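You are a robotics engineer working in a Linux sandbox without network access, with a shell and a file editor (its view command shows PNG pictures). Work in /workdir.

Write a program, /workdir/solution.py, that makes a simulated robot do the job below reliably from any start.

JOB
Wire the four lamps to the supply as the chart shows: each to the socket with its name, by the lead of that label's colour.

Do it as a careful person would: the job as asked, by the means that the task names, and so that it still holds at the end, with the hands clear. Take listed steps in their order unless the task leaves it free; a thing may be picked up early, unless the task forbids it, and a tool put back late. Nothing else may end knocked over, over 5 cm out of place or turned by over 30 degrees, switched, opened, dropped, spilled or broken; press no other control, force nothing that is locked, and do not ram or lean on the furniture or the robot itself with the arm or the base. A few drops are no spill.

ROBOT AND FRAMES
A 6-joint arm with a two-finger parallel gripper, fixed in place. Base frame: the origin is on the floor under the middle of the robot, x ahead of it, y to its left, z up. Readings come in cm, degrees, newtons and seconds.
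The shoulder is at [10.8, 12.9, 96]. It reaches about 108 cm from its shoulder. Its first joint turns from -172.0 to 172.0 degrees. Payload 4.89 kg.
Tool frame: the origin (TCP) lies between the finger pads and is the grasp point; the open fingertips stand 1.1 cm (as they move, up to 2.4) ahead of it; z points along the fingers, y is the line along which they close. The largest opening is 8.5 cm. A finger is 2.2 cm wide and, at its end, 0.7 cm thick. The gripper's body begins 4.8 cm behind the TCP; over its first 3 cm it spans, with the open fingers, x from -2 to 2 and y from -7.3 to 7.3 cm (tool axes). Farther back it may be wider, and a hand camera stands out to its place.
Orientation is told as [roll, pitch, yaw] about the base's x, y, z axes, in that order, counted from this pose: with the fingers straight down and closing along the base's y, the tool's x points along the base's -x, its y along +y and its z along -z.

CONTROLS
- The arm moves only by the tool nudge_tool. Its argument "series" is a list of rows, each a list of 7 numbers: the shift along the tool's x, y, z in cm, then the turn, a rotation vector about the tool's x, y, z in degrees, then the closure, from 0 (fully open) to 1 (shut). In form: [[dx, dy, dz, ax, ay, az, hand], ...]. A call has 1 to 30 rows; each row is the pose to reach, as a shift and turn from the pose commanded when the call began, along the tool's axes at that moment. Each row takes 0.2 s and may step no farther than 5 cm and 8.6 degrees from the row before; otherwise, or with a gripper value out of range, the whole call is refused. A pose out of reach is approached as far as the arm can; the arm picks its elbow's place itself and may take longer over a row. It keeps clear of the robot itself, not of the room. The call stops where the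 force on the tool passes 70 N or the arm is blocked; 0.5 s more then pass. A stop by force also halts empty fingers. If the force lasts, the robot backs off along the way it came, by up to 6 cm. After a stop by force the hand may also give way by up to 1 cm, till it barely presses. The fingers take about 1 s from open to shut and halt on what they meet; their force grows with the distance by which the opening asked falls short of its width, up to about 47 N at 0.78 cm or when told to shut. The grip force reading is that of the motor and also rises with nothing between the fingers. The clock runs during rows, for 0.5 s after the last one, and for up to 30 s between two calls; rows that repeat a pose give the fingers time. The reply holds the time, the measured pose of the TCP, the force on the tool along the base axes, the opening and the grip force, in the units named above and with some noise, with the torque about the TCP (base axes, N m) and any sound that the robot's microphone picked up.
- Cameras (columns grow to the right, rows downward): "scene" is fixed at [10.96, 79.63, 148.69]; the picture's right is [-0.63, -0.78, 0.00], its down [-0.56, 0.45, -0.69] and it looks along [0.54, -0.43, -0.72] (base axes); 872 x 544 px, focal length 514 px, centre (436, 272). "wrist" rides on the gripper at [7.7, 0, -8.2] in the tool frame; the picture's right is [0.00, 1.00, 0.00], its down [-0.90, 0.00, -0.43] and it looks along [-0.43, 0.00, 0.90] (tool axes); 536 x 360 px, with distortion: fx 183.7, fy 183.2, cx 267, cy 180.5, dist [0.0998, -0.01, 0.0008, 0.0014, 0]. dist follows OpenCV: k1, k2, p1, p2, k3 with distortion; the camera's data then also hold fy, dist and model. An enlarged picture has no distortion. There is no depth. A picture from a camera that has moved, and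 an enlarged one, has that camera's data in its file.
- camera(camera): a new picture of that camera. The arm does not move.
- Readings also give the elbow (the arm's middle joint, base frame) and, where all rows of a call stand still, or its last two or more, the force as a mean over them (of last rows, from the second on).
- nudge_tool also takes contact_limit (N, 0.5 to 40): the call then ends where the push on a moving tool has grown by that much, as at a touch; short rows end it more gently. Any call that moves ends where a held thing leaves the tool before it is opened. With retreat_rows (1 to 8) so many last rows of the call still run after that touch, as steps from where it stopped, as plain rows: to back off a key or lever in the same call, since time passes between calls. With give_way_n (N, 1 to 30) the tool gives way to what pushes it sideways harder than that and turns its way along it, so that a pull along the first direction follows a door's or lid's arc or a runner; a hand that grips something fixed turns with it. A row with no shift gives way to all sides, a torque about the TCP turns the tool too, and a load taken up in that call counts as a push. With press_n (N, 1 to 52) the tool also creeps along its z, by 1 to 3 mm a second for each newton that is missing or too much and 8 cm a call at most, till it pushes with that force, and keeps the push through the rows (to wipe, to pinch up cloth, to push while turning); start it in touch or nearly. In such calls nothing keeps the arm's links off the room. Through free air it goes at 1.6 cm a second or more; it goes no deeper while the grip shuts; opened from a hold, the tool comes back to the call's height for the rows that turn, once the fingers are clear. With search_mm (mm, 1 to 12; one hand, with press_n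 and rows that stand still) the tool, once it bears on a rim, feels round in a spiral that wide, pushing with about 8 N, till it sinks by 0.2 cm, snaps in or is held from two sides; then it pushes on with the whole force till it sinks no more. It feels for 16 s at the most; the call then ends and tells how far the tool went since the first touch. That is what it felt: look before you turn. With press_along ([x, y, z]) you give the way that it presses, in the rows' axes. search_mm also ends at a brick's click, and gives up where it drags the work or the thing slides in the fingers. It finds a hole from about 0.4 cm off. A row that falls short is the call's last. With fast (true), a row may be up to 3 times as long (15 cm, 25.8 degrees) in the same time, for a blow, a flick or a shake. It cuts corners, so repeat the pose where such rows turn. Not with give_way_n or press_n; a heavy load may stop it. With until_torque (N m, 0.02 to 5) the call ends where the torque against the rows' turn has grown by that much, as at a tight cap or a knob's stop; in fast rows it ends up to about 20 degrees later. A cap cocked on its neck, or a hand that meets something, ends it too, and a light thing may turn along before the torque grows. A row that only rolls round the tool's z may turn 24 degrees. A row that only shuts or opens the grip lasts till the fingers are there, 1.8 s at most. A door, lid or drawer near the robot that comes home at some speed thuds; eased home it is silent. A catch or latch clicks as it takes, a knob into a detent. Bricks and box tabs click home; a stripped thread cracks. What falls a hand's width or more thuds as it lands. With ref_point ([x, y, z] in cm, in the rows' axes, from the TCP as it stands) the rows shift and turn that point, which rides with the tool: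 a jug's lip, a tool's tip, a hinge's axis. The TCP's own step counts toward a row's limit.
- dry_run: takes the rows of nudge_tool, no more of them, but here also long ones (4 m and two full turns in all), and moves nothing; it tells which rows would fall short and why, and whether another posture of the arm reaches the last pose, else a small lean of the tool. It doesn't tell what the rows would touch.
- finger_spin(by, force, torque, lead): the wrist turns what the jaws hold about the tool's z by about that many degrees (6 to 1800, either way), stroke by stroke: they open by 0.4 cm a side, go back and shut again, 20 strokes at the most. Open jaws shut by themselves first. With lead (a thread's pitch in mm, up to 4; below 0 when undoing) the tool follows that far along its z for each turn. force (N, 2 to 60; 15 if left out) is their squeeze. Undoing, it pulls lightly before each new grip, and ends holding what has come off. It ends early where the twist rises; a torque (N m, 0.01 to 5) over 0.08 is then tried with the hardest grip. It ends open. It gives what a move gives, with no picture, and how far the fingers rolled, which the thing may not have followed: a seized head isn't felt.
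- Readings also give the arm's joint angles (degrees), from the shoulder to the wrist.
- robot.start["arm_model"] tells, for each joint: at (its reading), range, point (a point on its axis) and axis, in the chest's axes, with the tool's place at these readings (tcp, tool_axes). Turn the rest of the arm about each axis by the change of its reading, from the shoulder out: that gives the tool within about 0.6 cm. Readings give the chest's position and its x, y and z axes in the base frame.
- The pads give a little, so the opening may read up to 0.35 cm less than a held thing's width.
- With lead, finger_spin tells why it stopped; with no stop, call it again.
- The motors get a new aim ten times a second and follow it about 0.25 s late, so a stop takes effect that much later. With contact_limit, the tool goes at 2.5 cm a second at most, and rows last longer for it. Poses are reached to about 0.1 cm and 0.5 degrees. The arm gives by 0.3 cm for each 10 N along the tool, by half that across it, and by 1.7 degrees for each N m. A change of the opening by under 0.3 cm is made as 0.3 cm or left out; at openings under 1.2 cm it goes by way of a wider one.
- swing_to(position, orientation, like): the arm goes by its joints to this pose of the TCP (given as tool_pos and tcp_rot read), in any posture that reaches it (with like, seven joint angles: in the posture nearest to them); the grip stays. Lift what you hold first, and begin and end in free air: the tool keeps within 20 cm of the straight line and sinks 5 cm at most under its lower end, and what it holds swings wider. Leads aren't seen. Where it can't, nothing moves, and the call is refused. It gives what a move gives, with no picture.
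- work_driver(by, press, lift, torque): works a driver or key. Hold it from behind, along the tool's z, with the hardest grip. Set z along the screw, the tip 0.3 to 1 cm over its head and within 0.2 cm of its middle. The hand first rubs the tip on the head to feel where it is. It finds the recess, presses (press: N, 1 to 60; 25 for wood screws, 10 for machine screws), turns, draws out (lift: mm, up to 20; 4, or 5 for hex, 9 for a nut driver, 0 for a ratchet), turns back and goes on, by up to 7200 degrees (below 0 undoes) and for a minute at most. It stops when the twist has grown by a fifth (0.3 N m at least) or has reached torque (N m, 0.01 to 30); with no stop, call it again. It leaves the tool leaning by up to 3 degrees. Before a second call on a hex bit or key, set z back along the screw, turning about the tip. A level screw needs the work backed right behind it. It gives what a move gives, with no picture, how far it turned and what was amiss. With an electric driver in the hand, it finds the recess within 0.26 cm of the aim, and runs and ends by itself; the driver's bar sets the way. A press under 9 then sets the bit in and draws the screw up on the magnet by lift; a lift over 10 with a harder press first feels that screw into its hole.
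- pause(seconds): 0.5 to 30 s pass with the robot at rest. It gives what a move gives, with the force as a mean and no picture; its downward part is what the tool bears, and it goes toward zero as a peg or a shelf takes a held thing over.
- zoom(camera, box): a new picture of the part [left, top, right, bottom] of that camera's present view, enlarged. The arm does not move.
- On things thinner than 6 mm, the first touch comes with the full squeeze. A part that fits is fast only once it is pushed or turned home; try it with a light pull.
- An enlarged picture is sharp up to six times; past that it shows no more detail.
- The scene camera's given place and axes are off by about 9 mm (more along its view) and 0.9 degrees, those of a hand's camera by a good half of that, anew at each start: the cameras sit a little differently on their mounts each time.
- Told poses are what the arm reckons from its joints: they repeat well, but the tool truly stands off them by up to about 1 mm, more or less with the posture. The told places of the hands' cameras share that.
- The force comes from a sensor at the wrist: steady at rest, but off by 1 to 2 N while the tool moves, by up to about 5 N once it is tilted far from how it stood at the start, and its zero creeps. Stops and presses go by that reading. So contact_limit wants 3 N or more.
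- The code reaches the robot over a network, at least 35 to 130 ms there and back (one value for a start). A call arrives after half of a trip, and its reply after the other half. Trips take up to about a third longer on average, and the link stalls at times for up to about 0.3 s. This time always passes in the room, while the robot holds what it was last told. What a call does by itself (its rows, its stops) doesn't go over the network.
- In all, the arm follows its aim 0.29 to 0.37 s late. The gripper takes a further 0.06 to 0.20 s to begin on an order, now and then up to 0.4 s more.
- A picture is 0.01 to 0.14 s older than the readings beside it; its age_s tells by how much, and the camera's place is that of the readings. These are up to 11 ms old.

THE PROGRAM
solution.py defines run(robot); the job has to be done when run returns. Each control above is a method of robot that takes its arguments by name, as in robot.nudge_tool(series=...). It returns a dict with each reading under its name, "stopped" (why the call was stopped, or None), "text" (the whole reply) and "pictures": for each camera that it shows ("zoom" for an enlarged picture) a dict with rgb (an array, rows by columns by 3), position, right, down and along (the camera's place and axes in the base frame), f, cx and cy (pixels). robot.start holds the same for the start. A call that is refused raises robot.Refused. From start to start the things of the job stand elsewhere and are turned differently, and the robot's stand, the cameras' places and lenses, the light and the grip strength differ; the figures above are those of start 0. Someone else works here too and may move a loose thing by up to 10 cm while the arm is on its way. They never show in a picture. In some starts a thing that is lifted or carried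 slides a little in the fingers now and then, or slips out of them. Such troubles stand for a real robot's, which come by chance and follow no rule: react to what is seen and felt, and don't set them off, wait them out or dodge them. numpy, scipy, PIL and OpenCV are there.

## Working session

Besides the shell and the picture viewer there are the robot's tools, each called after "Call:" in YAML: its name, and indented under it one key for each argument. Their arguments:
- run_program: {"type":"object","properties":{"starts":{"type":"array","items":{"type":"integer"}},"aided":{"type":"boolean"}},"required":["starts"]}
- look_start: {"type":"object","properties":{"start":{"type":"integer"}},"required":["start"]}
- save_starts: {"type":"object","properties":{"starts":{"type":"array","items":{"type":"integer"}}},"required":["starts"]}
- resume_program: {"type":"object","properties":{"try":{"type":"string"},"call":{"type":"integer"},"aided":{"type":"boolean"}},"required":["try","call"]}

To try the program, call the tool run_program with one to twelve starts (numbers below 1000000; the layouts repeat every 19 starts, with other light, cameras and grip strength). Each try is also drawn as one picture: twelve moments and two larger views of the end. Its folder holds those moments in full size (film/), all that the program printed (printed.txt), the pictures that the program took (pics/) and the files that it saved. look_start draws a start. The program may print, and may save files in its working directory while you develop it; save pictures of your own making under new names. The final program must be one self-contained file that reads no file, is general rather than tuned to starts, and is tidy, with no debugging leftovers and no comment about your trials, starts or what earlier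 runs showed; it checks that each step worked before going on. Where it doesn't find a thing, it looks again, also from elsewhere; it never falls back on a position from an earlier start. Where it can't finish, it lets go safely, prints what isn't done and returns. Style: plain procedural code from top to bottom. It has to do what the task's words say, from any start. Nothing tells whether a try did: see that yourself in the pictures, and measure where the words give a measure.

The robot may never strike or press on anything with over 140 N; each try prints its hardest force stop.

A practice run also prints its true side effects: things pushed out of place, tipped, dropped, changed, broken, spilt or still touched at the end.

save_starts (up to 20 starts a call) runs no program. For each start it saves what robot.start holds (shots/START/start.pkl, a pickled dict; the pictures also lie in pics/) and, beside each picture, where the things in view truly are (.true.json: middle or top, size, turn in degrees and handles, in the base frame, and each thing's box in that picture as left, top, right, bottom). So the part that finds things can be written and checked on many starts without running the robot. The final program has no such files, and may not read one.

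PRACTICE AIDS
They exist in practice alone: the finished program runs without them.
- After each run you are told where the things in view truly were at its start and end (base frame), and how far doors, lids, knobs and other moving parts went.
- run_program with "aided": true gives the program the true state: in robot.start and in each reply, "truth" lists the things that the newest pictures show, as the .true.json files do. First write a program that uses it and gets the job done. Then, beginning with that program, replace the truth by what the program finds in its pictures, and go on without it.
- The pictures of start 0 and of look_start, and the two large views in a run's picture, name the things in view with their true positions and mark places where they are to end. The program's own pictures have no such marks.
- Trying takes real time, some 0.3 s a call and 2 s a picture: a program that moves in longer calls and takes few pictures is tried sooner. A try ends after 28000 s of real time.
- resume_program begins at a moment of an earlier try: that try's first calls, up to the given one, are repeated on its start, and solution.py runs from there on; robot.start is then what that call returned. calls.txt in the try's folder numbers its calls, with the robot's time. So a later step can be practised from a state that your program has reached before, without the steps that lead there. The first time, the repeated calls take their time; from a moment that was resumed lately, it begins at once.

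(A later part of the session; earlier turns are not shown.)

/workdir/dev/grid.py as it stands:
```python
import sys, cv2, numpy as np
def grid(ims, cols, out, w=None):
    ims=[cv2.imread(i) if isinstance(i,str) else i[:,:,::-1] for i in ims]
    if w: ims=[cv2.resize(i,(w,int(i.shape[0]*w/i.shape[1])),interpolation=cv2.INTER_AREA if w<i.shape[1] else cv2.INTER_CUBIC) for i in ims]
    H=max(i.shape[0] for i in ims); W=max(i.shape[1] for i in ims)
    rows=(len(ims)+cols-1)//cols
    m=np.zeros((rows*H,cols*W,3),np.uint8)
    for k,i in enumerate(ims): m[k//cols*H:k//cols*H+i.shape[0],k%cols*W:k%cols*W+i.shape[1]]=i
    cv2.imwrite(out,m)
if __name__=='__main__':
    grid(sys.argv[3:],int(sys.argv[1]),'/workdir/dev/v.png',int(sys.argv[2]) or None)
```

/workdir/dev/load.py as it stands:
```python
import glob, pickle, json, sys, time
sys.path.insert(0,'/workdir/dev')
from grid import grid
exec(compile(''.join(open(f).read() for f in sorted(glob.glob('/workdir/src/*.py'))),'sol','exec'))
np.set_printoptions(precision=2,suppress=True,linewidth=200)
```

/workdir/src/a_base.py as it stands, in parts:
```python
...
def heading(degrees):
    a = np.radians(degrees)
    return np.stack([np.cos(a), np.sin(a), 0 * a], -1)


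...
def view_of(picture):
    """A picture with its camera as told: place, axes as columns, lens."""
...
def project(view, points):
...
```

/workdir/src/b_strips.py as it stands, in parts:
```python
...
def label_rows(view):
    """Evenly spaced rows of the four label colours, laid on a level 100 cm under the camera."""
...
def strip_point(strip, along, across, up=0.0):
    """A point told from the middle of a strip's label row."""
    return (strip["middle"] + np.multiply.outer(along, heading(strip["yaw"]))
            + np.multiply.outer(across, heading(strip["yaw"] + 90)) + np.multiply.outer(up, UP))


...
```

View /workdir/dev/v.png

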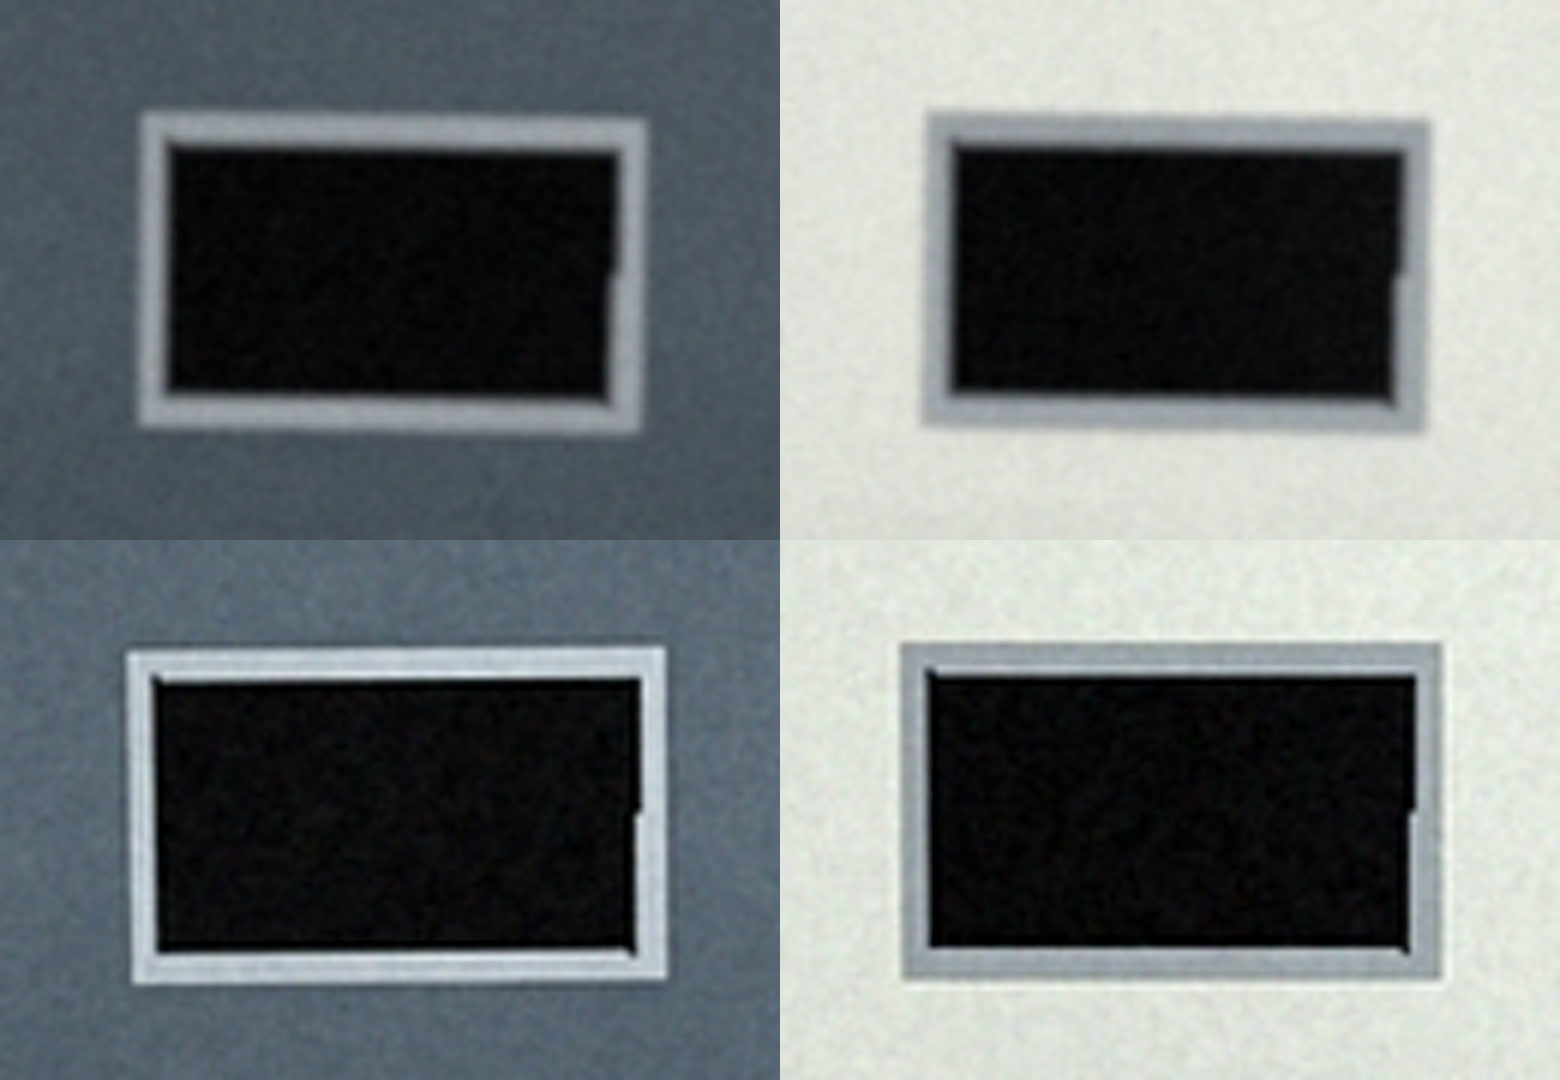

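```bash
cd /workdir && cat > dev/t.py <<'EOF'
exec(open('/workdir/dev/load.py').read())
ims=[]
for s in (2,4,12,13,15,19,20,28,32,37):
    st=pickle.load(open(f'shots/{s}/start.pkl','rb'))
    v=view_of(st['pictures']['scene'])
    rows=label_rows(v)
    print(s,[( ''.join(c[0] for c in r['order']),round(r['pitch'],1),round(r['miss'],2)) for r in rows if r['order'][0] in('red','yellow')][:8])
    pl=[t for t in st['truth'] if 'plug' in t['name']] if 'truth' in st else None
    im=v['rgb'].copy()
    ims.append(im[130:430,280:640])
grid(ims,4,'dev/v.png',480)
EOF
python3 dev/t.py
```

```text
2 [('rybg', np.float64(7.3), np.float64(0.01)), ('rybg', np.float64(10.0), np.float64(0.09)), ('rybg', np.float64(10.3), np.float64(0.05))]
4 [('rybg', np.float64(19.1), np.float64(0.01)), ('rybg', np.float64(19.8), np.float64(0.12))]
12 [('rybg', np.float64(5.4), np.float64(0.0)), ('rbgy', np.float64(15.6), np.float64(0.17)), ('rbgy', np.float64(14.0), np.float64(0.21)), ('rbgy', np.float64(16.0), np.float64(0.15)), ('ygrb', np.float64(20.7), np.float64(0.19)), ('ygbr', np.float64(15.6), np.float64(0.17)), ('ygbr', np.float64(14.0), np.float64(0.21)), ('ygbr', np.float64(16.0), np.float64(0.15))]
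13 [('rybg', np.float64(9.9), np.float64(0.2)), ('rybg', np.float64(9.6), np.float64(0.13)), ('rybg', np.float64(9.9), np.float64(0.2)), ('rybg', np.float64(9.6), np.float64(0.13)), ('rbgy', np.float64(13.4), np.float64(0.13)), ('rbgy', np.float64(13.4), np.float64(0.13)), ('yrgb', np.float64(24.4), np.float64(0.22)), ('yrgb', np.float64(24.4), np.float64(0.22))]
15 [('rybg', np.float64(9.2), np.float64(0.01)), ('rybg', np.float64(9.2), np.float64(0.01)), ('rybg', np.float64(12.9), np.float64(0.01)), ('ygrb', np.float64(10.9), np.float64(0.14)), ('ygrb', np.float64(10.9), np.float64(0.14))]
19 [('rybg', np.float64(8.2), np.float64(0.01)), ('rybg', np.float64(10.8), np.float64(0.2)), ('rybg', np.float64(8.2), np.float64(0.01)), ('rybg', np.float64(10.8), np.float64(0.2))]
20 [('rybg', np.float64(9.2), np.float64(0.01)), ('rybg', np.float64(11.9), np.float64(0.2)), ('rybg', np.float64(11.4), np.float64(0.12)), ('rybg', np.float64(9.2), np.float64(0.01)), ('rybg', np.float64(11.9), np.float64(0.21)), ('rybg', np.float64(11.4), np.float64(0.12)), ('yrbg', np.float64(31.8), np.float64(0.15)), ('yrbg', np.float64(30.8), np.float64(0.2))]
28 [('rybg', np.float64(20.5), np.float64(0.01)), ('rybg', np.float64(20.7), np.float64(0.03))]
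32 [('ygrb', np.float64(24.5), np.float64(0.02)), ('ygrb', np.float64(24.5), np.float64(0.02))]
37 [('rybg', np.float64(7.5), np.float64(0.18)), ('rybg', np.float64(9.3), np.float64(0.15)), ('rybg', np.float64(7.5), np.float64(0.17)), ('rybg', np.float64(9.3), np.float64(0.15)), ('ygrb', np.float64(8.7), np.float64(0.15)), ('ygrb', np.float64(8.5), np.float64(0.15)), ('ygrb', np.float64(20.2), np.float64(0.12)), ('ygrb', np.float64(8.7), np.float64(0.16))]
```

View /workdir/dev/v.png

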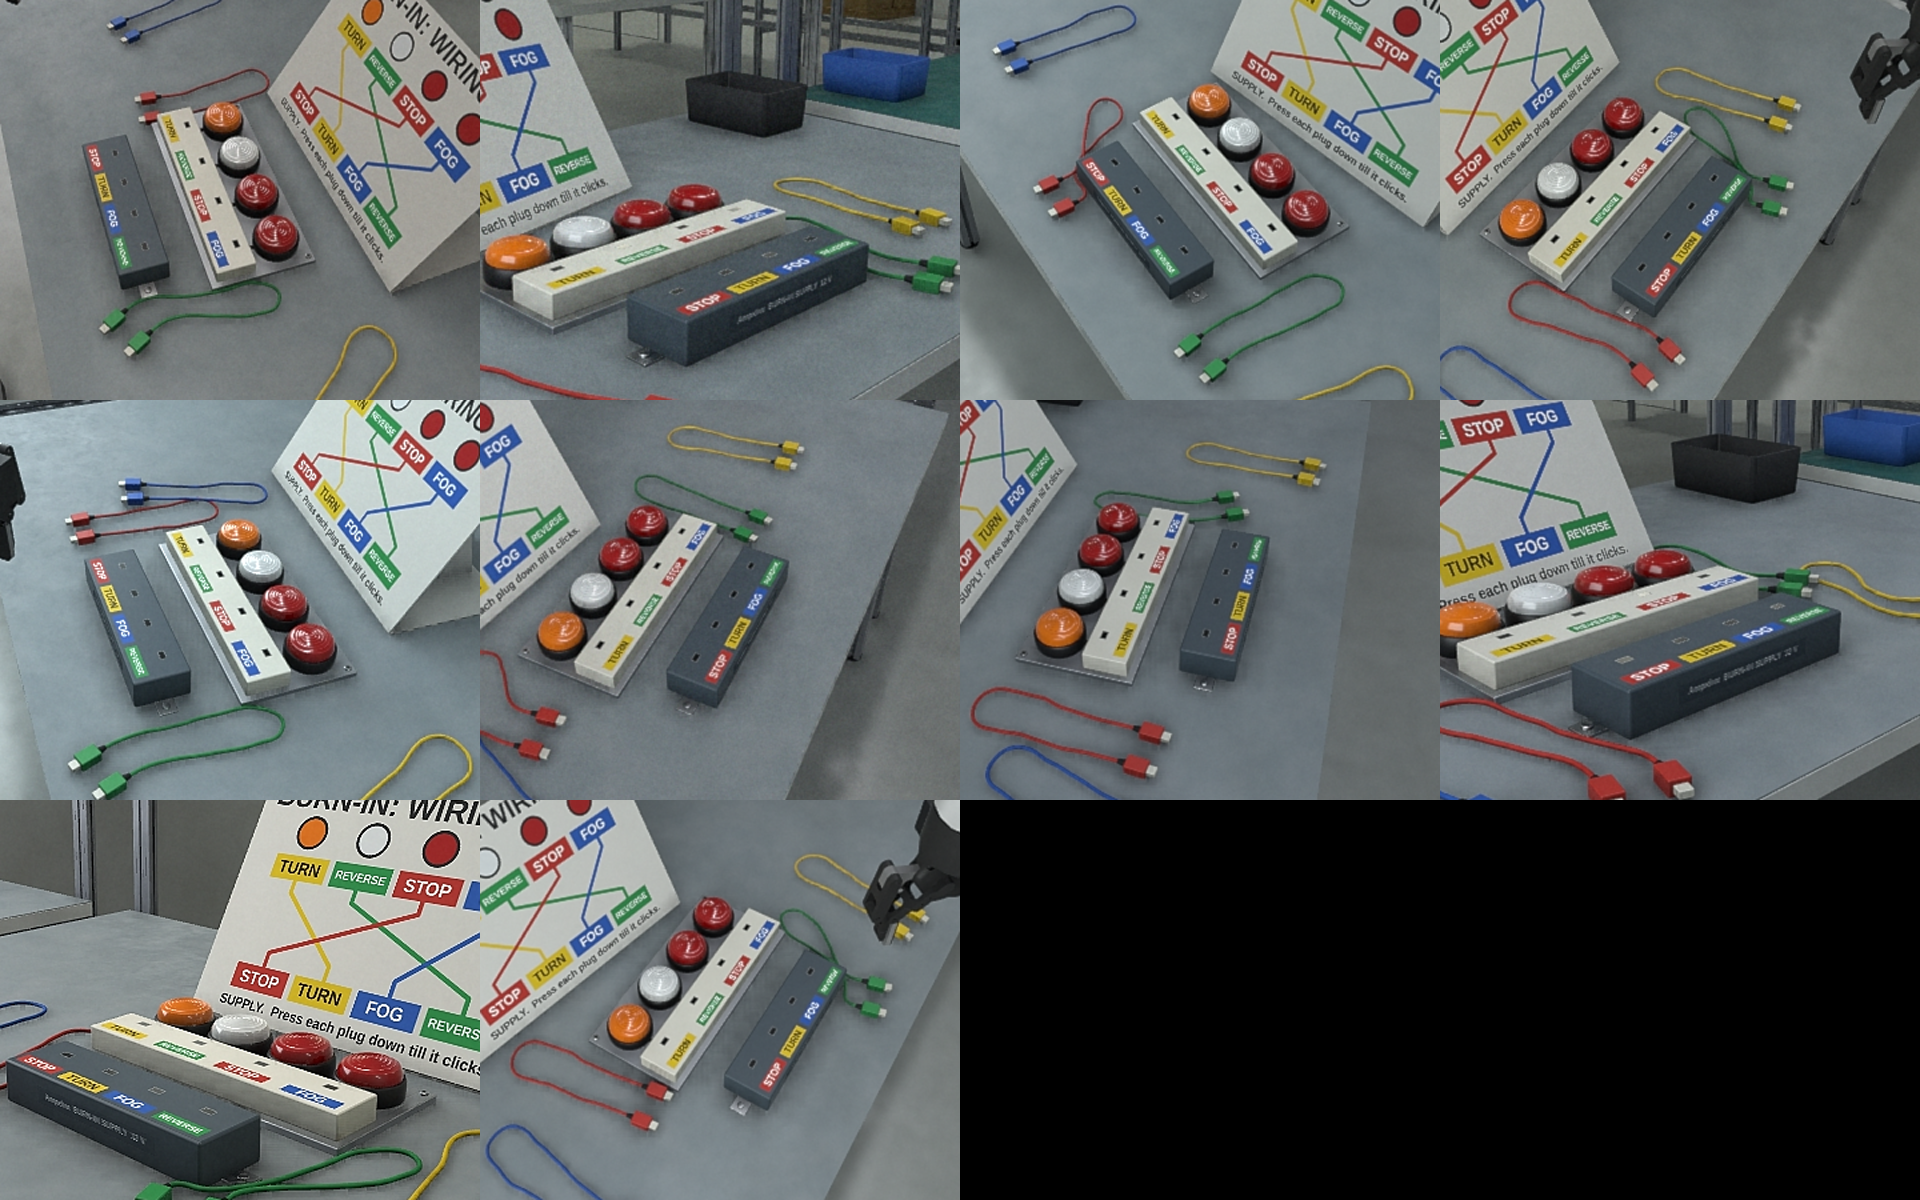

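```bash
cd /workdir && ls runs/008_start0/*.pkl runs/006_start0/*.pkl runs/010_start0/*.pkl runs/005_start0/*.pkl | tr '\n' ' '; cat > dev/t.py <<'EOF'
exec(open('/workdir/dev/load.py').read())
ims=[]
for f in sorted(glob.glob('runs/008_start0/k*_*.pkl')):
    d=pickle.load(open(f,'rb'))
    for k,p in d['pictures'].items():
        if abs(p['position'][2]-148)>5:
            ims.append(p['rgb']); print(f,k,p['f'],d['state']['tool_pos'],d['state']['tcp_rot'])
grid(ims[:9],3,'dev/v.png',620)
EOF
python3 dev/t.py
```

```text
runs/005_start0/k001_touch.pkl runs/005_start0/k002_touch.pkl runs/005_start0/k003_held.pkl runs/005_start0/k004_held.pkl runs/005_start0/k005_s.pkl runs/005_start0/k006_s.pkl runs/005_start0/k007_s.pkl runs/005_start0/k008_s.pkl runs/005_start0/k009_s.pkl runs/005_start0/k010_s.pkl runs/006_start0/k001_s.pkl runs/006_start0/k002_s.pkl runs/006_start0/k003_s.pkl runs/006_start0/k004_s.pkl runs/006_start0/k005_held.pkl runs/006_start0/k006_held.pkl runs/006_start0/k007_s.pkl runs/006_start0/k008_s.pkl runs/006_start0/k009_hover.pkl runs/006_start0/k010_hover.pkl runs/006_start0/k011_hover.pkl runs/006_start0/k012_in.pkl runs/006_start0/k013_hover.pkl runs/006_start0/k014_in.pkl runs/006_start0/k015_out.pkl runs/006_start0/k016_s.pkl runs/008_start0/k001_s.pkl runs/008_start0/k002_held.pkl runs/008_start0/k003_held.pkl runs/008_start0/k004_s.pkl runs/008_start0/k005_s.pkl runs/008_start0/k006_hover.pkl runs/008_start0/k007_hover.pkl runs/008_start0/k008_hover.pkl runs/008_start0/k009_in.pkl runs/008_start0/k010_hover.pkl runs/008_start0/k011_in.pkl runs/010_start0/k001_s.pkl runs/008_start0/k002_held.pkl wrist 183.7 [39.38, 45.18, 76.32] [0.3, 60.2, 45.5]
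runs/008_start0/k003_held.pkl zoom 743.1 [39.38, 45.18, 76.32] [0.3, 60.2, 45.5]
runs/008_start0/k007_hover.pkl wrist 183.7 [68.17, 34.3, 81.8] [-0.4, -29.5, 45.5]
runs/008_start0/k008_hover.pkl zoom 734.3 [68.17, 34.3, 81.8] [-0.4, -29.5, 45.5]
runs/008_start0/k010_hover.pkl wrist 183.7 [68.21, 34.23, 80.39] [-0.3, -31.3, 45.1]
runs/008_start0/k011_in.pkl zoom 740.6 [68.21, 34.23, 80.39] [-0.3, -31.3, 45.1]
```

View /workdir/dev/v.png

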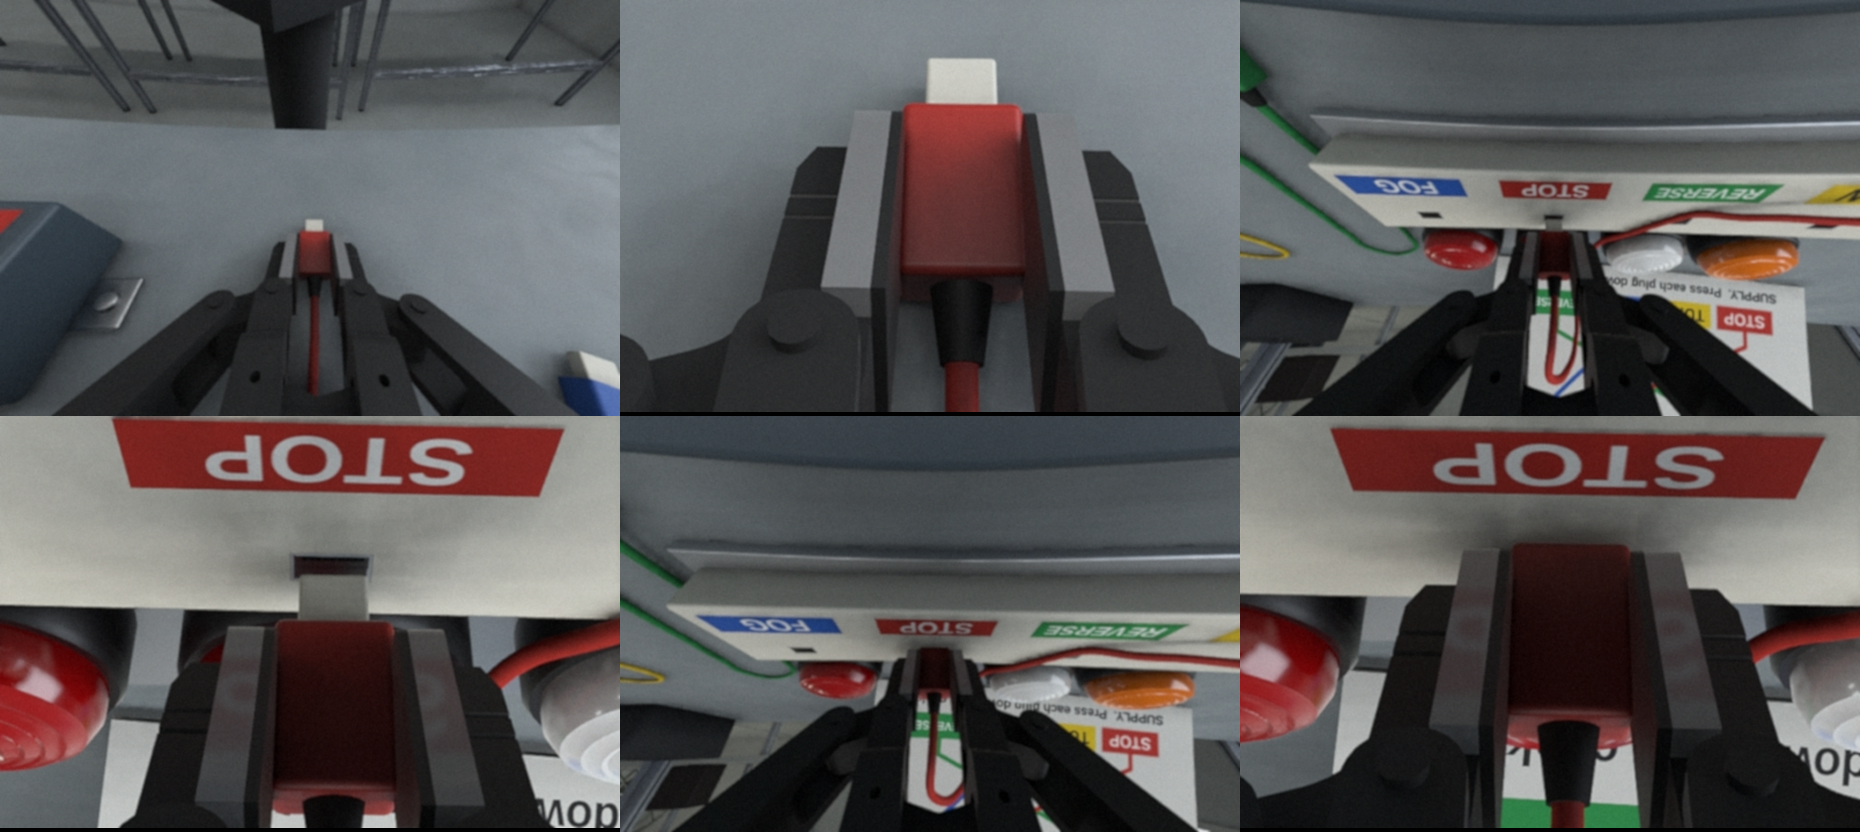

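```bash
cd /workdir && cat dev/e6.py | head -70; cut -c1-260 runs/008_start0/printed.txt | tail -32; cut -c1-260 runs/010_start0/printed.txt | tail -40
```

```text
U, V = az(-45), az(45)
sup = np.array([57.59, 29.40, 78.5]); lam = np.array([66.46, 38.29, 77.7])
def uv(u, v, z=74.7):
    p = sup + u * U + v * V; p[2] = z; return p
def hold_move(robot, c, Rp, G, **kw):
    """bring the held plug to centre c, axes Rp; G=(pos, axes) of the plug in the tool."""
    R = Rp @ G[1].T
    return move(robot, c - R @ G[0], R, **kw)
def plug_R(head, down):
    d = az(head) * np.cos(np.radians(down)) - UP * np.sin(np.radians(down)); w = np.cross(UP, az(head))
    return np.column_stack([w, np.cross(d, w), d])
def in_hand(c, Rp):
    p, R = pose(); return R.T @ (c - p), R.T @ Rp
def insert(robot, sock, G, colour):
    Rp = plug_R(-135, 90)
    hold_move(robot, sock + [0, 0, 2.3 + 1.0], Rp, G, step=2); brief('hover')
    hold_move(robot, sock + [0, 0, 2.3 + 0.4], Rp, G, step=1); brief('hover')
    plugs(robot, colour, 'hover', sock, 4)
    pic = shot(robot, 'wrist', 'hover'); zoom_at(robot, 'wrist', pic, sock + [0, 0, 1], 4, 'hover')
    for k in range(16):
        p, R = pose()
        note(robot.nudge_tool(series=[[*[float(x) for x in R.T @ [0, 0, -0.25]], 0, 0, 0, 1.0]]+[[*[float(x) for x in R.T @ [0, 0, -0.25]], 0, 0, 0, 1.0]]*2)); brief('push')
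        if S['r']['contact_force'][2] > 40: break
    plugs(robot, colour, 'in', sock, 4)
    zoom_at(robot, 'wrist', shot(robot, 'wrist', 'hover'), sock + [0, 0, 1], 4, 'in')
def run(robot):
    note(robot.start); S['hand'] = 0.73
    S['scene'] = list(robot.camera(camera='scene')['pictures'].values())[0]
    c = np.array([38.2, 43.95, 74.7])
    p, R = grasp_pose(c + 0.1 * V, -135, 60); move(robot, p, R)
    grip(robot, 1.0); brief('regrasp'); t = plugs(robot, 'red')
    t = min(t, key=lambda t: np.linalg.norm(t['centre'] - c))
    pic = shot(robot, 'wrist', 'held'); zoom_at(robot, 'wrist', pic, c, 4, 'held')
    G = in_hand(np.array(t['centre']), plug_R(-135, 0)); print(G)
    hold_move(robot, c + [0, 0, 5], plug_R(-135, 0), G, step=2)
    hold_move(robot, c + [0, 0, 12], plug_R(-135, 90), G, step=2); plugs(robot, 'red')
    sock = lam + 4 * U - [0, 0, 0.25]
    hold_move(robot, sock + [0, 0, 9], plug_R(-135, 90), G, step=2); plugs(robot, 'red')
    insert(robot, sock, G, 'red')
    for k in range(18):
        p, R = pose()
        r = note(robot.nudge_tool(series=[[*[float(x) for x in R.T @ [0, 0, 0.4]], 0, 0, 0, 1.0]]*3)); brief('pull')
        if r['tool_pos'][2] > 81.3: break
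(array([-0.57647538,  0.00276501,  2.25319074]), array([[ 0.00433686,  0.86776545,  0.49695504],
       [-0.99998787,  0.00260214,  0.004183  ],
       [ 0.00233672, -0.49696715,  0.86776621]]))
    s [([38.2, 43.9, 86.6], -45.0, 1), ([48.6, 47.9, 75.5], 46.0, 57)]
    s [([69.2, 35.6, 86.4], -45.0, 1), ([51.1, 46.3, 75.9], -46.0, 51)]
hover 34.6 [68.1, 34.34, 82.48] [-0.4, -30.1, 45.5] F [0.1, -0.5, 0.9] T [-0.02, 0.07, 0.01] w 1.8 47.0 q [12.7, 36.3, 0.0, 106.5, 169.0, 74.6, -29.1] None []
hover 35.6 [68.17, 34.3, 81.8] [-0.4, -29.5, 45.5] F [0.3, -0.9, 0.3] T [0.07, 0.07, 0.05] w 1.8 46.7 q [12.8, 37.0, 0.0, 106.2, 168.9, 74.9, -29.2] None []
    hover [([69.3, 35.4, 80.0], -45.0, 1), ([51.1, 46.3, 75.9], -46.0, 51)]
push 37.3 [68.18, 34.3, 81.6] [-0.4, -29.6, 45.5] F [-0.2, -0.6, 1.1] T [-0.01, 0.06, 0.0] w 1.8 46.0 q [12.8, 37.3, 0.0, 106.2, 169.2, 74.9, -29.2] None ['mean force:[-0.11, -0.61, 1.15]']
push 38.6 [68.21, 34.29, 81.38] [-0.5, -29.7, 45.5] F [1.3, 0.0, 3.3] T [0.02, 0.09, 0.03] w 1.8 47.1 q [12.7, 37.6, 0.0, 106.3, 169.7, 74.8, -29.1] None ['mean force:[1.0, -0.07, 2.89]']
push 40.0 [68.19, 34.29, 81.2] [-0.5, -29.7, 45.5] F [1.0, -1.1, 4.0] T [0.12, 0.1, 0.1] w 1.8 46.7 q [12.7, 37.8, 0.0, 106.3, 169.9, 74.8, -29.2] None ['mean force:[0.77, -0.97, 4.08]']
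push 41.3 [68.21, 34.28, 81.03] [-0.5, -29.8, 45.6] F [-0.7, -1.2, 6.7] T [0.13, 0.0, 0.05] w 1.8 47.1 q [12.7, 38.0, 0.0, 106.3, 170.3, 74.8, -29.2] None ['mean force:[-0.58, -1.18, 6.6]']
push 42.6 [68.21, 34.25, 80.95] [-0.1, -29.8, 44.9] F [-0.8, -0.8, 9.2] T [0.17, -0.01, 0.07] w 1.8 46.8 q [12.7, 38.1, 0.0, 106.3, 170.2, 74.7, -28.7] None ['mean force:[-1.14, -1.11, 9.64]']
push 44.0 [68.22, 34.25, 80.91] [-0.2, -29.9, 44.9] F [-0.4, -3.0, 13.0] T [0.24, -0.09, 0.06] w 1.8 46.9 q [12.7, 38.2, 0.0, 106.4, 170.7, 74.8, -28.6] None ['mean force:[-1.07, -2.38, 12.85]']
push 45.3 [68.22, 34.27, 80.49] [-0.2, -29.8, 44.9] F [0.8, -2.3, 10.5] T [0.14, -0.01, 0.05] w 1.8 46.9 q [12.7, 38.6, 0.0, 106.4, 171.0, 74.8, -28.6] None ['mean force:[-0.02, -1.63, 11.55]', 'heard:snap']
push 46.6 [68.22, 34.26, 80.45] [0.0, -29.9, 44.9] F [-1.7, -1.5, 13.8] T [0.22, 0.03, 0.08] w 1.8 46.5 q [12.6, 38.7, 0.0, 106.4, 171.0, 74.6, -28.7] None ['mean force:[-1.59, -1.33, 13.68]']
push 47.9 [68.21, 34.25, 80.45] [-0.1, -30.1, 44.8] F [-3.3, -4.9, 19.6] T [0.23, 0.03, 0.05] w 1.8 46.6 q [12.6, 38.8, 0.0, 106.5, 171.4, 74.6, -28.6] None ['mean force:[-3.32, -5.04, 19.54]']
push 49.3 [68.21, 34.25, 80.44] [-0.1, -30.3, 44.8] F [-4.3, -5.5, 23.4] T [0.3, 0.04, 0.06] w 1.8 46.8 q [12.6, 38.8, 0.0, 106.6, 171.7, 74.5, -28.6] None ['mean force:[-4.3, -5.41, 23.43]']
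push 50.6 [68.22, 34.24, 80.43] [-0.1, -30.4, 44.8] F [-4.9, -5.3, 29.4] T [0.32, 0.08, 0.07] w 1.8 47.3 q [12.5, 38.9, 0.0, 106.6, 171.9, 74.4, -28.6] None ['mean force:[-5.14, -5.53, 29.29]']
push 52.0 [68.22, 34.24, 80.42] [-0.1, -30.5, 44.9] F [-5.7, -5.2, 33.8] T [0.29, 0.14, 0.07] w 1.8 46.8 q [12.5, 38.9, 0.0, 106.6, 172.1, 74.3, -28.6] None ['mean force:[-5.93, -5.33, 33.53]']
push 53.3 [68.21, 34.24, 80.41] [-0.3, -30.9, 45.0] F [-6.8, -5.5, 39.7] T [0.34, 0.0, 0.08] w 1.8 46.8 q [12.5, 39.0, 0.0, 106.8, 172.7, 74.2, -28.7] None ['mean force:[-6.83, -5.42, 39.7]']
push 54.6 [68.21, 34.23, 80.39] [-0.3, -31.3, 45.1] F [-5.3, -3.3, 43.3] T [0.4, -0.05, 0.08] w 1.8 47.4 q [12.4, 39.1, 0.0, 107.0, 173.3, 74.0, -28.7] None ['mean force:[-5.18, -3.1, 43.36]']
    in [([69.3, 35.4, 78.7], -45.0, 0), ([51.0, 46.2, 76.0], -59.0, 53)]
pull 56.4 [68.21, 34.23, 80.39] [-0.3, -31.2, 45.1] F [-5.9, -5.2, 35.9] T [0.43, -0.14, 0.1] w 1.8 46.7 q [12.4, 39.1, 0.0, 107.0, 173.2, 74.1, -28.7] None ['mean force:[-6.07, -5.25, 36.19]']
pull 57.7 [68.22, 34.25, 80.4] [-0.3, -30.8, 45.0] F [-4.1, -4.7, 28.1] T [0.34, -0.11, 0.09] w 1.8 47.3 q [12.5, 39.0, 0.0, 106.8, 172.6, 74.3, -28.6] None ['mean force:[-4.22, -4.62, 28.34]']
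pull 59.0 [68.24, 34.27, 80.42] [-0.3, -30.5, 45.0] F [-3.4, -4.6, 21.8] T [0.23, -0.05, 0.07] w 1.8 46.8 q [12.6, 38.9, 0.0, 106.6, 172.0, 74.5, -28.6] None ['mean force:[-3.4, -4.6, 21.97]']
pull 60.4 [68.25, 34.29, 80.43] [-0.3, -30.0, 44.9] F [-1.5, -4.3, 13.8] T [0.13, -0.04, 0.05] w 1.8 46.9 q [12.7, 38.8, 0.0, 106.4, 171.3, 74.8, -28.6] None ['mean force:[-1.39, -4.3, 13.93]']
pull 61.7 [68.24, 34.27, 80.42] [-0.3, -29.8, 44.9] F [2.7, -2.0, 5.7] T [0.05, -0.01, 0.04] w 1.8 46.9 q [12.8, 38.7, 0.0, 106.3, 171.0, 74.9, -28.5] None ['mean force:[2.57, -1.88, 5.74]']
pull 63.0 [68.25, 34.28, 80.44] [-0.2, -29.4, 44.8] F [4.6, -1.8, -2.4] T [-0.02, 0.01, 0.03] w 1.8 46.2 q [12.8, 38.6, 0.0, 106.1, 170.4, 75.2, -28.5] None ['mean force:[4.47, -1.6, -1.95]']
pull 64.3 [68.27, 34.3, 80.46] [-0.2, -29.0, 44.7] F [6.2, -1.2, -9.9] T [-0.09, 0.03, 0.01] w 1.8 47.0 q [12.9, 38.5, 0.0, 105.9, 169.8, 75.3, -28.5] None ['mean force:[6.44, -1.2, -9.64]']
pull 65.7 [68.27, 34.31, 81.27] [-0.2, -29.3, 44.8] F [3.8, -1.9, -0.9] T [-0.04, -0.02, -0.01] w 1.8 46.5 q [12.9, 37.7, 0.0, 106.0, 169.3, 75.2, -28.5] None ['mean force:[5.39, -1.4, -7.64]', 'heard:pop']
pull 67.0 [68.23, 34.32, 81.93] [0.0, -29.4, 44.8] F [0.5, -0.9, 0.6] T [0.06, 0.1, 0.04] w 1.8 46.5 q [12.8, 36.9, 0.0, 106.0, 168.4, 74.9, -28.6] None ['mean force:[0.35, -1.03, 0.51]']
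(0, 0, 0, 0, 0) went [ 0.05 -0.02 -1.37] F [-1.5, -3.4, 16.0] snap 2.5 s None []
(0, 0.1, 0, 0, 0) went [ 0.1  -0.04 -1.22] F [-2.4, -3.2, 16.0] snap 2.6 s None []
(0, 0.2, 0, 0, 0) went [ 0.01 -0.08 -0.4 ] F [-6.3, -2.9, 36.5] None 2.5 s None []
(0, -0.1, 0, 0, 0) went [ 0.01 -0.04 -0.22] F [-7.6, 0.1, 39.4] None 2.5 s None []
(0, -0.2, 0, 0, 0) went [-0.01 -0.07 -0.24] F [-6.2, -1.9, 36.8] None 2.5 s None []
(0.1, 0, 0, 0, 0) went [-0.05 -0.01 -1.25] F [-1.7, 0.6, 15.7] snap 2.5 s None []
(-0.2, 0, 0, 0, 0) went [ 0.05 -0.08 -0.3 ] F [-6.4, -3.2, 36.3] None 2.6 s None []
(0, 0, 4, 0, 0) went [ 0.02 -0.08 -0.27] F [-6.8, -4.6, 37.3] None 2.6 s None []
(0, 0, -4, 0, 0) went [ 0.04 -0.01 -0.91] F [-4.9, -2.0, 24.3] None 2.5 s None []
(0, 0, -8, 0, 0) went [ 0.04 -0.08 -0.36] F [-8.0, -3.5, 36.4] None 2.5 s None []
(0, 0, 0, 6, 0) went [ 0.06 -0.09 -0.31] F [-9.6, -4.6, 37.3] None 2.5 s None []
(0, 0, 0, 0, 4) went [ 0.1  -0.08 -1.4 ] F [-7.1, -5.3, 9.4] snap 4.3 s stopped in row 3: it sank and bears again, or is held from two sides; the commanded pose is now the measured one ['the tool went since the first touch:[-0.05, -0.05, -0.7]', 'stopped in ro
(0, 0.3, 0, 0, 4) went [ 0.01 -0.28 -0.64] F [-1.1, -1.9, 22.2] None 17.7 s None ['the tool went since the first touch:[-0.21, -0.2, -0.22]']
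(0.1, -0.3, 0, 0, 4) went [-0.59  0.34 -0.45] F [-3.4, -3.0, 8.4] None 17.5 s None ['the tool went since the first touch:[-0.21, 0.66, -0.02]']
(0.1, 0.2, -4, 2, 4) went [-0.13  0.07 -0.72] F [-2.4, -2.4, 1.3] None 7.7 s stopped in row 3: it sank and bears again, or is held from two sides; the commanded pose is now the measured one ['the tool went since the first touch:[-0.05, 0.05, -0.19]', 'stopped 
(0, -0.2, 4, 0, 4) went [ 0.67 -0.15 -0.42] F [2.2, -3.3, 8.8] None 17.5 s None ['the tool went since the first touch:[0.33, -0.54, -0.01]']
    s [([69.2, 35.4, 80.1], -45.0, 8), ([51.0, 46.2, 76.0], -60.0, 53)]
```

```bash
cd /workdir && cat > dev/t.py <<'EOF'
exec(open('/workdir/dev/load.py').read())
L=pickle.load(open('dev/layouts.pkl','rb'))
print(type(L)); 
print(L[0] if not isinstance(L,dict) else list(L.items())[0])
print(json.load(open(glob.glob('shots/0/pics/*scene.true.json')[0])))
for s in (0,1,2,3,19,20,21):
    st=pickle.load(open(f'shots/{s}/start.pkl','rb'))
    R=Rotation.from_euler('xyz',st['tcp_rot'],degrees=True).as_matrix()@np.diag([-1,1,-1.]); v=view_of(st['pictures']['wrist'])
    print(s,st['tool_pos'],R.T@(v['at']-st['tool_pos']),(R.T@v['axes'])[:,2],v['f'],v['c'],v['dist'],v['rgb'].shape, st['pictures']['scene']['rgb'].shape,st['pictures']['scene'].get('dist'),st['arm_model'][0] if isinstance(st['arm_model'],list) else '', st['chest position'])
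print(st['arm_model']); print(st['pictures']['wrist']['position'],st['pictures']['wrist']['right'])
EOF
python3 dev/t.py
```

```text
<class 'dict'>
(0, {'lamp': {'order': ('yellow', 'green', 'red', 'blue'), 'middle': array([64.85, 36.12, 77.4 ]), 'yaw': -45.02027575860016}, 'supply': {'order': ('red', 'yellow', 'blue', 'green'), 'middle': array([55.82, 27.25, 78.2 ]), 'yaw': -45.11443381053647}})
{'time_s': 0.0, 'things': [{'name': 'blue test lead', 'centre': [44.8, 64.2, 74.3], 'corners': [[51.4, 69.9, 74.2], [34.4, 61.3, 74.7], [36.6, 57.1, 74.7], [53.2, 66.1, 74.2]], 'top_z': 74.7, 'box': [322, 398, 443, 471]}, {'name': 'blue plug', 'centre': [32.5, 60.3, 74.7], 'size': [1.8, 1.4, 4.6], 'yaw': -62.0, 'tilt': 90, 'foot_top_z': [74.0, 75.4], 'box': [430, 466, 461, 486]}, {'name': 'blue plug', 'centre': [34.8, 56.1, 74.7], 'size': [1.8, 1.4, 4.6], 'yaw': -62.0, 'tilt': 90, 'foot_top_z': [74.0, 75.4], 'box': [442, 437, 472, 457]}, {'name': 'red test lead', 'centre': [58.2, 64.2, 74.3], 'corners': [[65.4, 65.4, 74.2], [60.3, 71.4, 74.2], [48.5, 59.9, 74.7], [52.4, 57.1, 74.7]], 'top_z': 74.7, 'box': [285, 340, 384, 400]}, {'name': 'red plug', 'centre': [47.3, 58.2, 74.7], 'size': [1.8, 1.4, 4.6], 'yaw': -36.0, 'tilt': 90, 'foot_top_z': [74.0, 75.4], 'box': [384, 390, 412, 404]}, {'name': 'red plug', 'centre': [51.2, 55.4, 74.7], 'size': [1.8, 1.4, 4.6], 'yaw': -36.0, 'tilt': 90, 'foot_top_z': [74.0, 75.4], 'box': [384, 366, 411, 379]}, {'name': 'green test lead', 'centre': [85.2, 26.1, 74.3], 'corners': [[90.7, 32.7, 74.2], [75.4, 21.4, 74.7], [78.4, 17.7, 74.7], [93.4, 30.0, 74.2]], 'top_z': 74.7, 'box': [375, 194, 460, 219]}, {'name': 'green plug', 'centre': [73.8, 20.1, 74.7], 'size': [1.8, 1.4, 4.6], 'yaw': -51.0, 'tilt': 90, 'foot_top_z': [74.0, 75.4], 'box': [456, 215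, 477, 225]}, {'name': 'green plug', 'centre': [76.8, 16.3, 74.7], 'size': [1.8, 1.4, 4.6], 'yaw': -51.0, 'tilt': 90, 'foot_top_z': [74.0, 75.4], 'box': [460, 201, 480, 212]}, {'name': 'yellow test lead', 'centre': [97.7, 15.3, 74.3], 'corners': [[104.4, 20.7, 74.2], [101.2, 23.3, 74.2], [89.2, 8.7, 74.7], [92.8, 5.7, 74.7]], 'top_z': 74.7, 'box': [382, 157, 460, 173]}, {'name': 'yellow plug', 'centre': [87.8, 7.1, 74.7], 'size': [1.8, 1.4, 4.6], 'yaw': -40.0, 'tilt': 90, 'foot_top_z': [74.0, 75.4], 'box': [460, 165, 478, 174]}, {'name': 'yellow plug', 'centre': [91.5, 4.1, 74.7], 'size': [1.8, 1.4, 4.6], 'yaw': -40.0, 'tilt': 90, 'foot_top_z': [74.0, 75.4], 'box': [459, 155, 477, 163]}]}
0 [62.41, -6.84, 100.35] [ 7.74  0.1  -8.23] [-0.43 -0.    0.9 ] [183.7 183.2] [267.  180.5] [ 0.1  -0.01  0.    0.    0.  ] (360, 536, 3) (544, 872, 3) None  [0.01, 0.01, 96.01]
1 [29.57, 36.74, 99.36] [ 7.59  0.01 -8.22] [-0.43  0.    0.9 ] [183.7 183.2] [267.  180.5] [ 0.1  -0.01  0.    0.    0.  ] (360, 536, 3) (544, 872, 3) None  [-0.01, -0.01, 95.99]
2 [22.73, 39.53, 101.58] [ 7.59  0.03 -8.21] [-0.43  0.    0.9 ] [183.7 183.2] [267.  180.5] [ 0.1  -0.01  0.    0.    0.  ] (360, 536, 3) (544, 872, 3) None  [0.01, 0.0, 96.01]
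3 [30.69, 37.48, 103.26] [ 7.64  0.07 -8.23] [-0.43 -0.    0.9 ] [183.7 183.2] [267.  180.5] [ 0.1  -0.01  0.    0.    0.  ] (360, 536, 3) (544, 872, 3) None  [0.0, -0.01, 96.03]
19 [62.88, -7.59, 102.82] [ 7.78 -0.02 -8.23] [-0.43  0.    0.9 ] [183.7 183.2] [267.  180.5] [ 0.1  -0.01  0.    0.    0.  ] (360, 536, 3) (544, 872, 3) None  [0.01, 0.0, 96.01]
20 [54.58, 23.44, 106.53] [ 7.76 -0.07 -8.22] [-0.43  0.    0.9 ] [183.7 183.2] [267.  180.5] [ 0.1  -0.01  0.    0.    0.  ] (360, 536, 3) (544, 872, 3) None  [-0.01, -0.01, 96.0]
21 [38.11, 26.91, 102.35] [ 7.58  0.05 -8.24] [-0.43  0.    0.9 ] [183.7 183.2] [267.  180.5] [ 0.1  -0.01  0.    0.    0.  ] (360, 536, 3) (544, 872, 3) None  [0.0, 0.01, 96.0]
{'at': [21.27, -10.66, 0.0, 117.27, 106.56, 89.95, 21.22], 'range': [[-170.0, 170.0], [-95.0, 112.0], [0.0, 0.0], [2.0, 164.0], [-66.0, 273.0], [-170.0, 170.0], [-175.0, 175.0]], 'point': [[6.0, 0.0, 0.0], [0.99, 12.86, 0.0], [0.99, 12.86, 0.0], [-1.58, -2.2, 41.77], [33.42, 11.43, 30.56], [28.82, 23.26, 30.56], [38.12, 26.9, 20.55]], 'axis': [[0.0, 0.0, 1.0], [-0.3628, 0.9319, 0.0], [0.0, 0.0, 0.0], [-0.3628, 0.9319, 0.0], [0.3628, -0.9319, 0.0], [-0.9319, -0.3628, 0.0009], [-0.0012, 0.0005, -1.0]], 'slides': [False, False, False, False, False, False, False], 'tcp': [38.11, 26.9, 6.35], 'tool_axes': [[-1.0, -0.0009, 0.0012], [-0.0009, 1.0, 0.0005], [-0.0012, 0.0005, -1.0]]}
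[ 30.54  26.95 110.6 ] [-0.  1.  0.]
```

```bash
cd /workdir && cat > dev/t.py <<'EOF'
exec(open('/workdir/dev/load.py').read())
np.set_printoptions(precision=4,suppress=True,linewidth=200)
for r in ('011_start0','011_start19'):
  for f in sorted(glob.glob(f'runs/{r}/k*_*.pkl'))[:12]:
    d=pickle.load(open(f,'rb')); st=d['state']; p=list(d['pictures'].values())[0]
    R=Rotation.from_euler('xyz',st['tcp_rot'],degrees=True).as_matrix()@np.diag([-1,1,-1.]); v=view_of(p)
    print(f[-12:],R.T@(v['at']-st['tool_pos']),Rotation.from_matrix(EYE_AXES.T@R.T@v['axes']).as_rotvec(degrees=True),p['position'],p['along'],p.get('age_s'))
print(d.keys(),p.keys()); print(d['text'])
L=pickle.load(open('dev/layouts.pkl','rb'))
for s in range(38):
    if s not in L: continue
    sup=L[s]['supply']; o=strip_point(sup,0,3.19); U=heading(sup['yaw']); V=heading(sup['yaw']+90)
    for f in glob.glob(f'shots/{s}/pics/*.true.json'):
        for t in json.load(open(f))['things']:
            if 'chart' in t['name']: print(s,np.round([(t['centre']-o)@U,(t['centre']-o)@V],1),t.get('size'),round(t.get('yaw',0)-sup['yaw']),t.get('foot_top_z'))
EOF
python3 dev/t.py
```

```text
001_over.pkl [ 7.6946  0.1414 -8.2453] [ 0.098  -0.0575  0.0562] [ 59.72  33.76 107.91] [ 0.0112  0.0098 -0.9999] 0.105
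k002_cal.pkl [ 7.6946  0.1414 -8.2453] [ 0.098  -0.0575  0.0562] [ 59.72  33.76 107.91] [ 0.0112  0.0098 -0.9999] 0.078
003_over.pkl [ 7.642   0.1204 -8.2121] [ 0.1087 -0.0162  0.0055] [48.73 22.9  98.44] [ 0.428   0.4298 -0.7951] 0.1
k004_cal.pkl [ 7.642   0.1204 -8.2121] [ 0.1087 -0.0149  0.0039] [48.73 22.9  98.44] [ 0.428   0.4298 -0.7951] 0.086
005_over.pkl [ 7.5759  0.0079 -8.2165] [ 0.0836  0.0049 -0.0105] [ 65.55  24.39 101.26] [-0.214   0.3766 -0.9013] 0.08
k006_cal.pkl [ 7.5759  0.0079 -8.2165] [ 0.0836  0.0074 -0.0093] [ 65.55  24.39 101.26] [-0.214   0.3766 -0.9013] 0.076
007_over.pkl [ 7.7825  0.052  -8.2536] [ 0.032  -0.0319 -0.0022] [ 50.27  39.73 101.32] [ 0.3749 -0.2154 -0.9016] 0.076
k008_cal.pkl [ 7.7825  0.052  -8.2536] [ 0.0332 -0.0319 -0.0022] [ 50.27  39.73 101.32] [ 0.3749 -0.2154 -0.9017] 0.096
009_over.pkl [ 7.7144  0.101  -8.2342] [ 0.0661 -0.0217  0.0082] [ 63.54  37.66 101.19] [-0.155  -0.1539 -0.9759] 0.075
k010_cal.pkl [ 7.7144  0.101  -8.2342] [ 0.0633 -0.0217  0.0082] [ 63.54  37.66 101.19] [-0.155  -0.1539 -0.9759] 0.104
011_over.pkl [ 7.7008  0.1264 -8.283 ] [ 0.1148 -0.0338  0.0529] [53.28 29.5  94.73] [ 0.0649  0.0617 -0.996 ] 0.105
k012_sup.pkl [ 7.7008  0.1264 -8.283 ] [ 0.1128 -0.0359  0.0529] [53.28 29.5  94.73] [ 0.065   0.0617 -0.996 ] 0.077
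001_over.pkl [ 7.7847  0.0631 -8.1718] [ 0.0496 -0.0393 -0.0887] [ 59.69  33.69 107.79] [ 0.0056  0.0092 -0.9999] 0.047
k002_cal.pkl [ 7.7847  0.0631 -8.1718] [ 0.0496 -0.0393 -0.0887] [ 59.69  33.69 107.79] [ 0.0056  0.0092 -0.9999] 0.053
003_over.pkl [ 7.7347  0.0634 -8.2524] [ 0.0984  0.0493 -0.1018] [48.74 22.86 98.46] [ 0.4295  0.4285 -0.7949] 0.035
k004_cal.pkl [ 7.7347  0.0634 -8.2524] [ 0.0945  0.045  -0.1036] [48.74 22.86 98.46] [ 0.4296  0.4285 -0.7949] 0.028
005_over.pkl [ 7.6508  0.098  -8.1832] [ 0.0728 -0.0064 -0.0246] [ 65.49  24.24 101.23] [-0.2171  0.3732 -0.902 ] 0.045
k006_cal.pkl [ 7.6508  0.098  -8.1832] [ 0.0728 -0.0064 -0.0246] [ 65.49  24.24 101.23] [-0.2171  0.3732 -0.902 ] 0.028
007_over.pkl [ 7.7858 -0.0697 -8.1969] [ 0.0198 -0.0073 -0.099 ] [ 50.19  39.52 101.34] [ 0.3738 -0.2114 -0.903 ] 0.03
k008_cal.pkl [ 7.7858 -0.0697 -8.1969] [ 0.0198 -0.0073 -0.099 ] [ 50.19  39.52 101.34] [ 0.3738 -0.2114 -0.903 ] 0.022
009_over.pkl [ 7.7807  0.0373 -8.1522] [ 0.1415 -0.0637 -0.0507] [ 63.63  37.66 101.18] [-0.1578 -0.1577 -0.9748] 0.043
k010_cal.pkl [ 7.7807  0.0373 -8.1522] [ 0.1383 -0.0637 -0.0527] [ 63.63  37.66 101.18] [-0.1578 -0.1577 -0.9748] 0.036
011_over.pkl [ 7.7798  0.0548 -8.2253] [ 0.157  -0.0098 -0.0381] [53.14 29.32 94.66] [ 0.0679  0.065  -0.9956] 0.053
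k012_sup.pkl [ 7.7798  0.0548 -8.2253] [ 0.157  -0.0098 -0.0381] [53.14 29.32 94.66] [ 0.0679  0.065  -0.9956] 0.036
dict_keys(['stopped', 'text', '5.46 times; it has an f, cx and cy of its own', 'truth', 'pictures', 'state']) dict_keys(['position', 'right', 'down', 'along', 'f', 'cx', 'cy', 'age_s', 'rgb'])
5.46 times; it has an f, cx and cy of its own
```

```bash
cd /workdir && grep -l chart shots/*/pics/*.true.json | head; cat > dev/t.py <<'EOF'
exec(open('/workdir/dev/load.py').read())
L=pickle.load(open('dev/layouts.pkl','rb')); print(L.keys())
ims=[]
for s0 in range(19):
    for s in (s0,s0+19):
        if s in L: break
    else: continue
    sup=L[s]['supply']; o=strip_point(sup,0,3.19); U=heading(sup['yaw']); V=heading(sup['yaw']+90)
    st=pickle.load(open(f'shots/{s}/start.pkl','rb')); v=view_of(st['pictures']['scene'])
    gu,gv=np.meshgrid(np.arange(-55,55,.2),np.arange(48,-20,-.2))
    G=o+gu[...,None]*U+gv[...,None]*V; G[...,2]=74
    q=project(v,G).astype(np.float32); im=cv2.remap(v['rgb'],q[...,0],q[...,1],cv2.INTER_LINEAR)
    for vv in (20,30): cv2.line(im,(0,int((48-vv)*5)),(550,int((48-vv)*5)),(255,0,255),1)
    for uu in (-30,30): cv2.line(im,(int((55+uu)*5),0),(int((55+uu)*5),340),(255,0,255),1)
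    cv2.putText(im,str(s),(5,25),0,.8,(255,255,255),2)
    ims.append(im)
grid(ims,4,'dev/v.png',480)
EOF
python3 dev/t.py
```

```text
dict_keys([0, 1, 3, 5, 6, 7, 8, 9, 10, 11, 14, 16, 17, 18, 21, 22, 23, 24, 25, 26, 27, 29, 30, 31, 33, 34, 35, 36])
```

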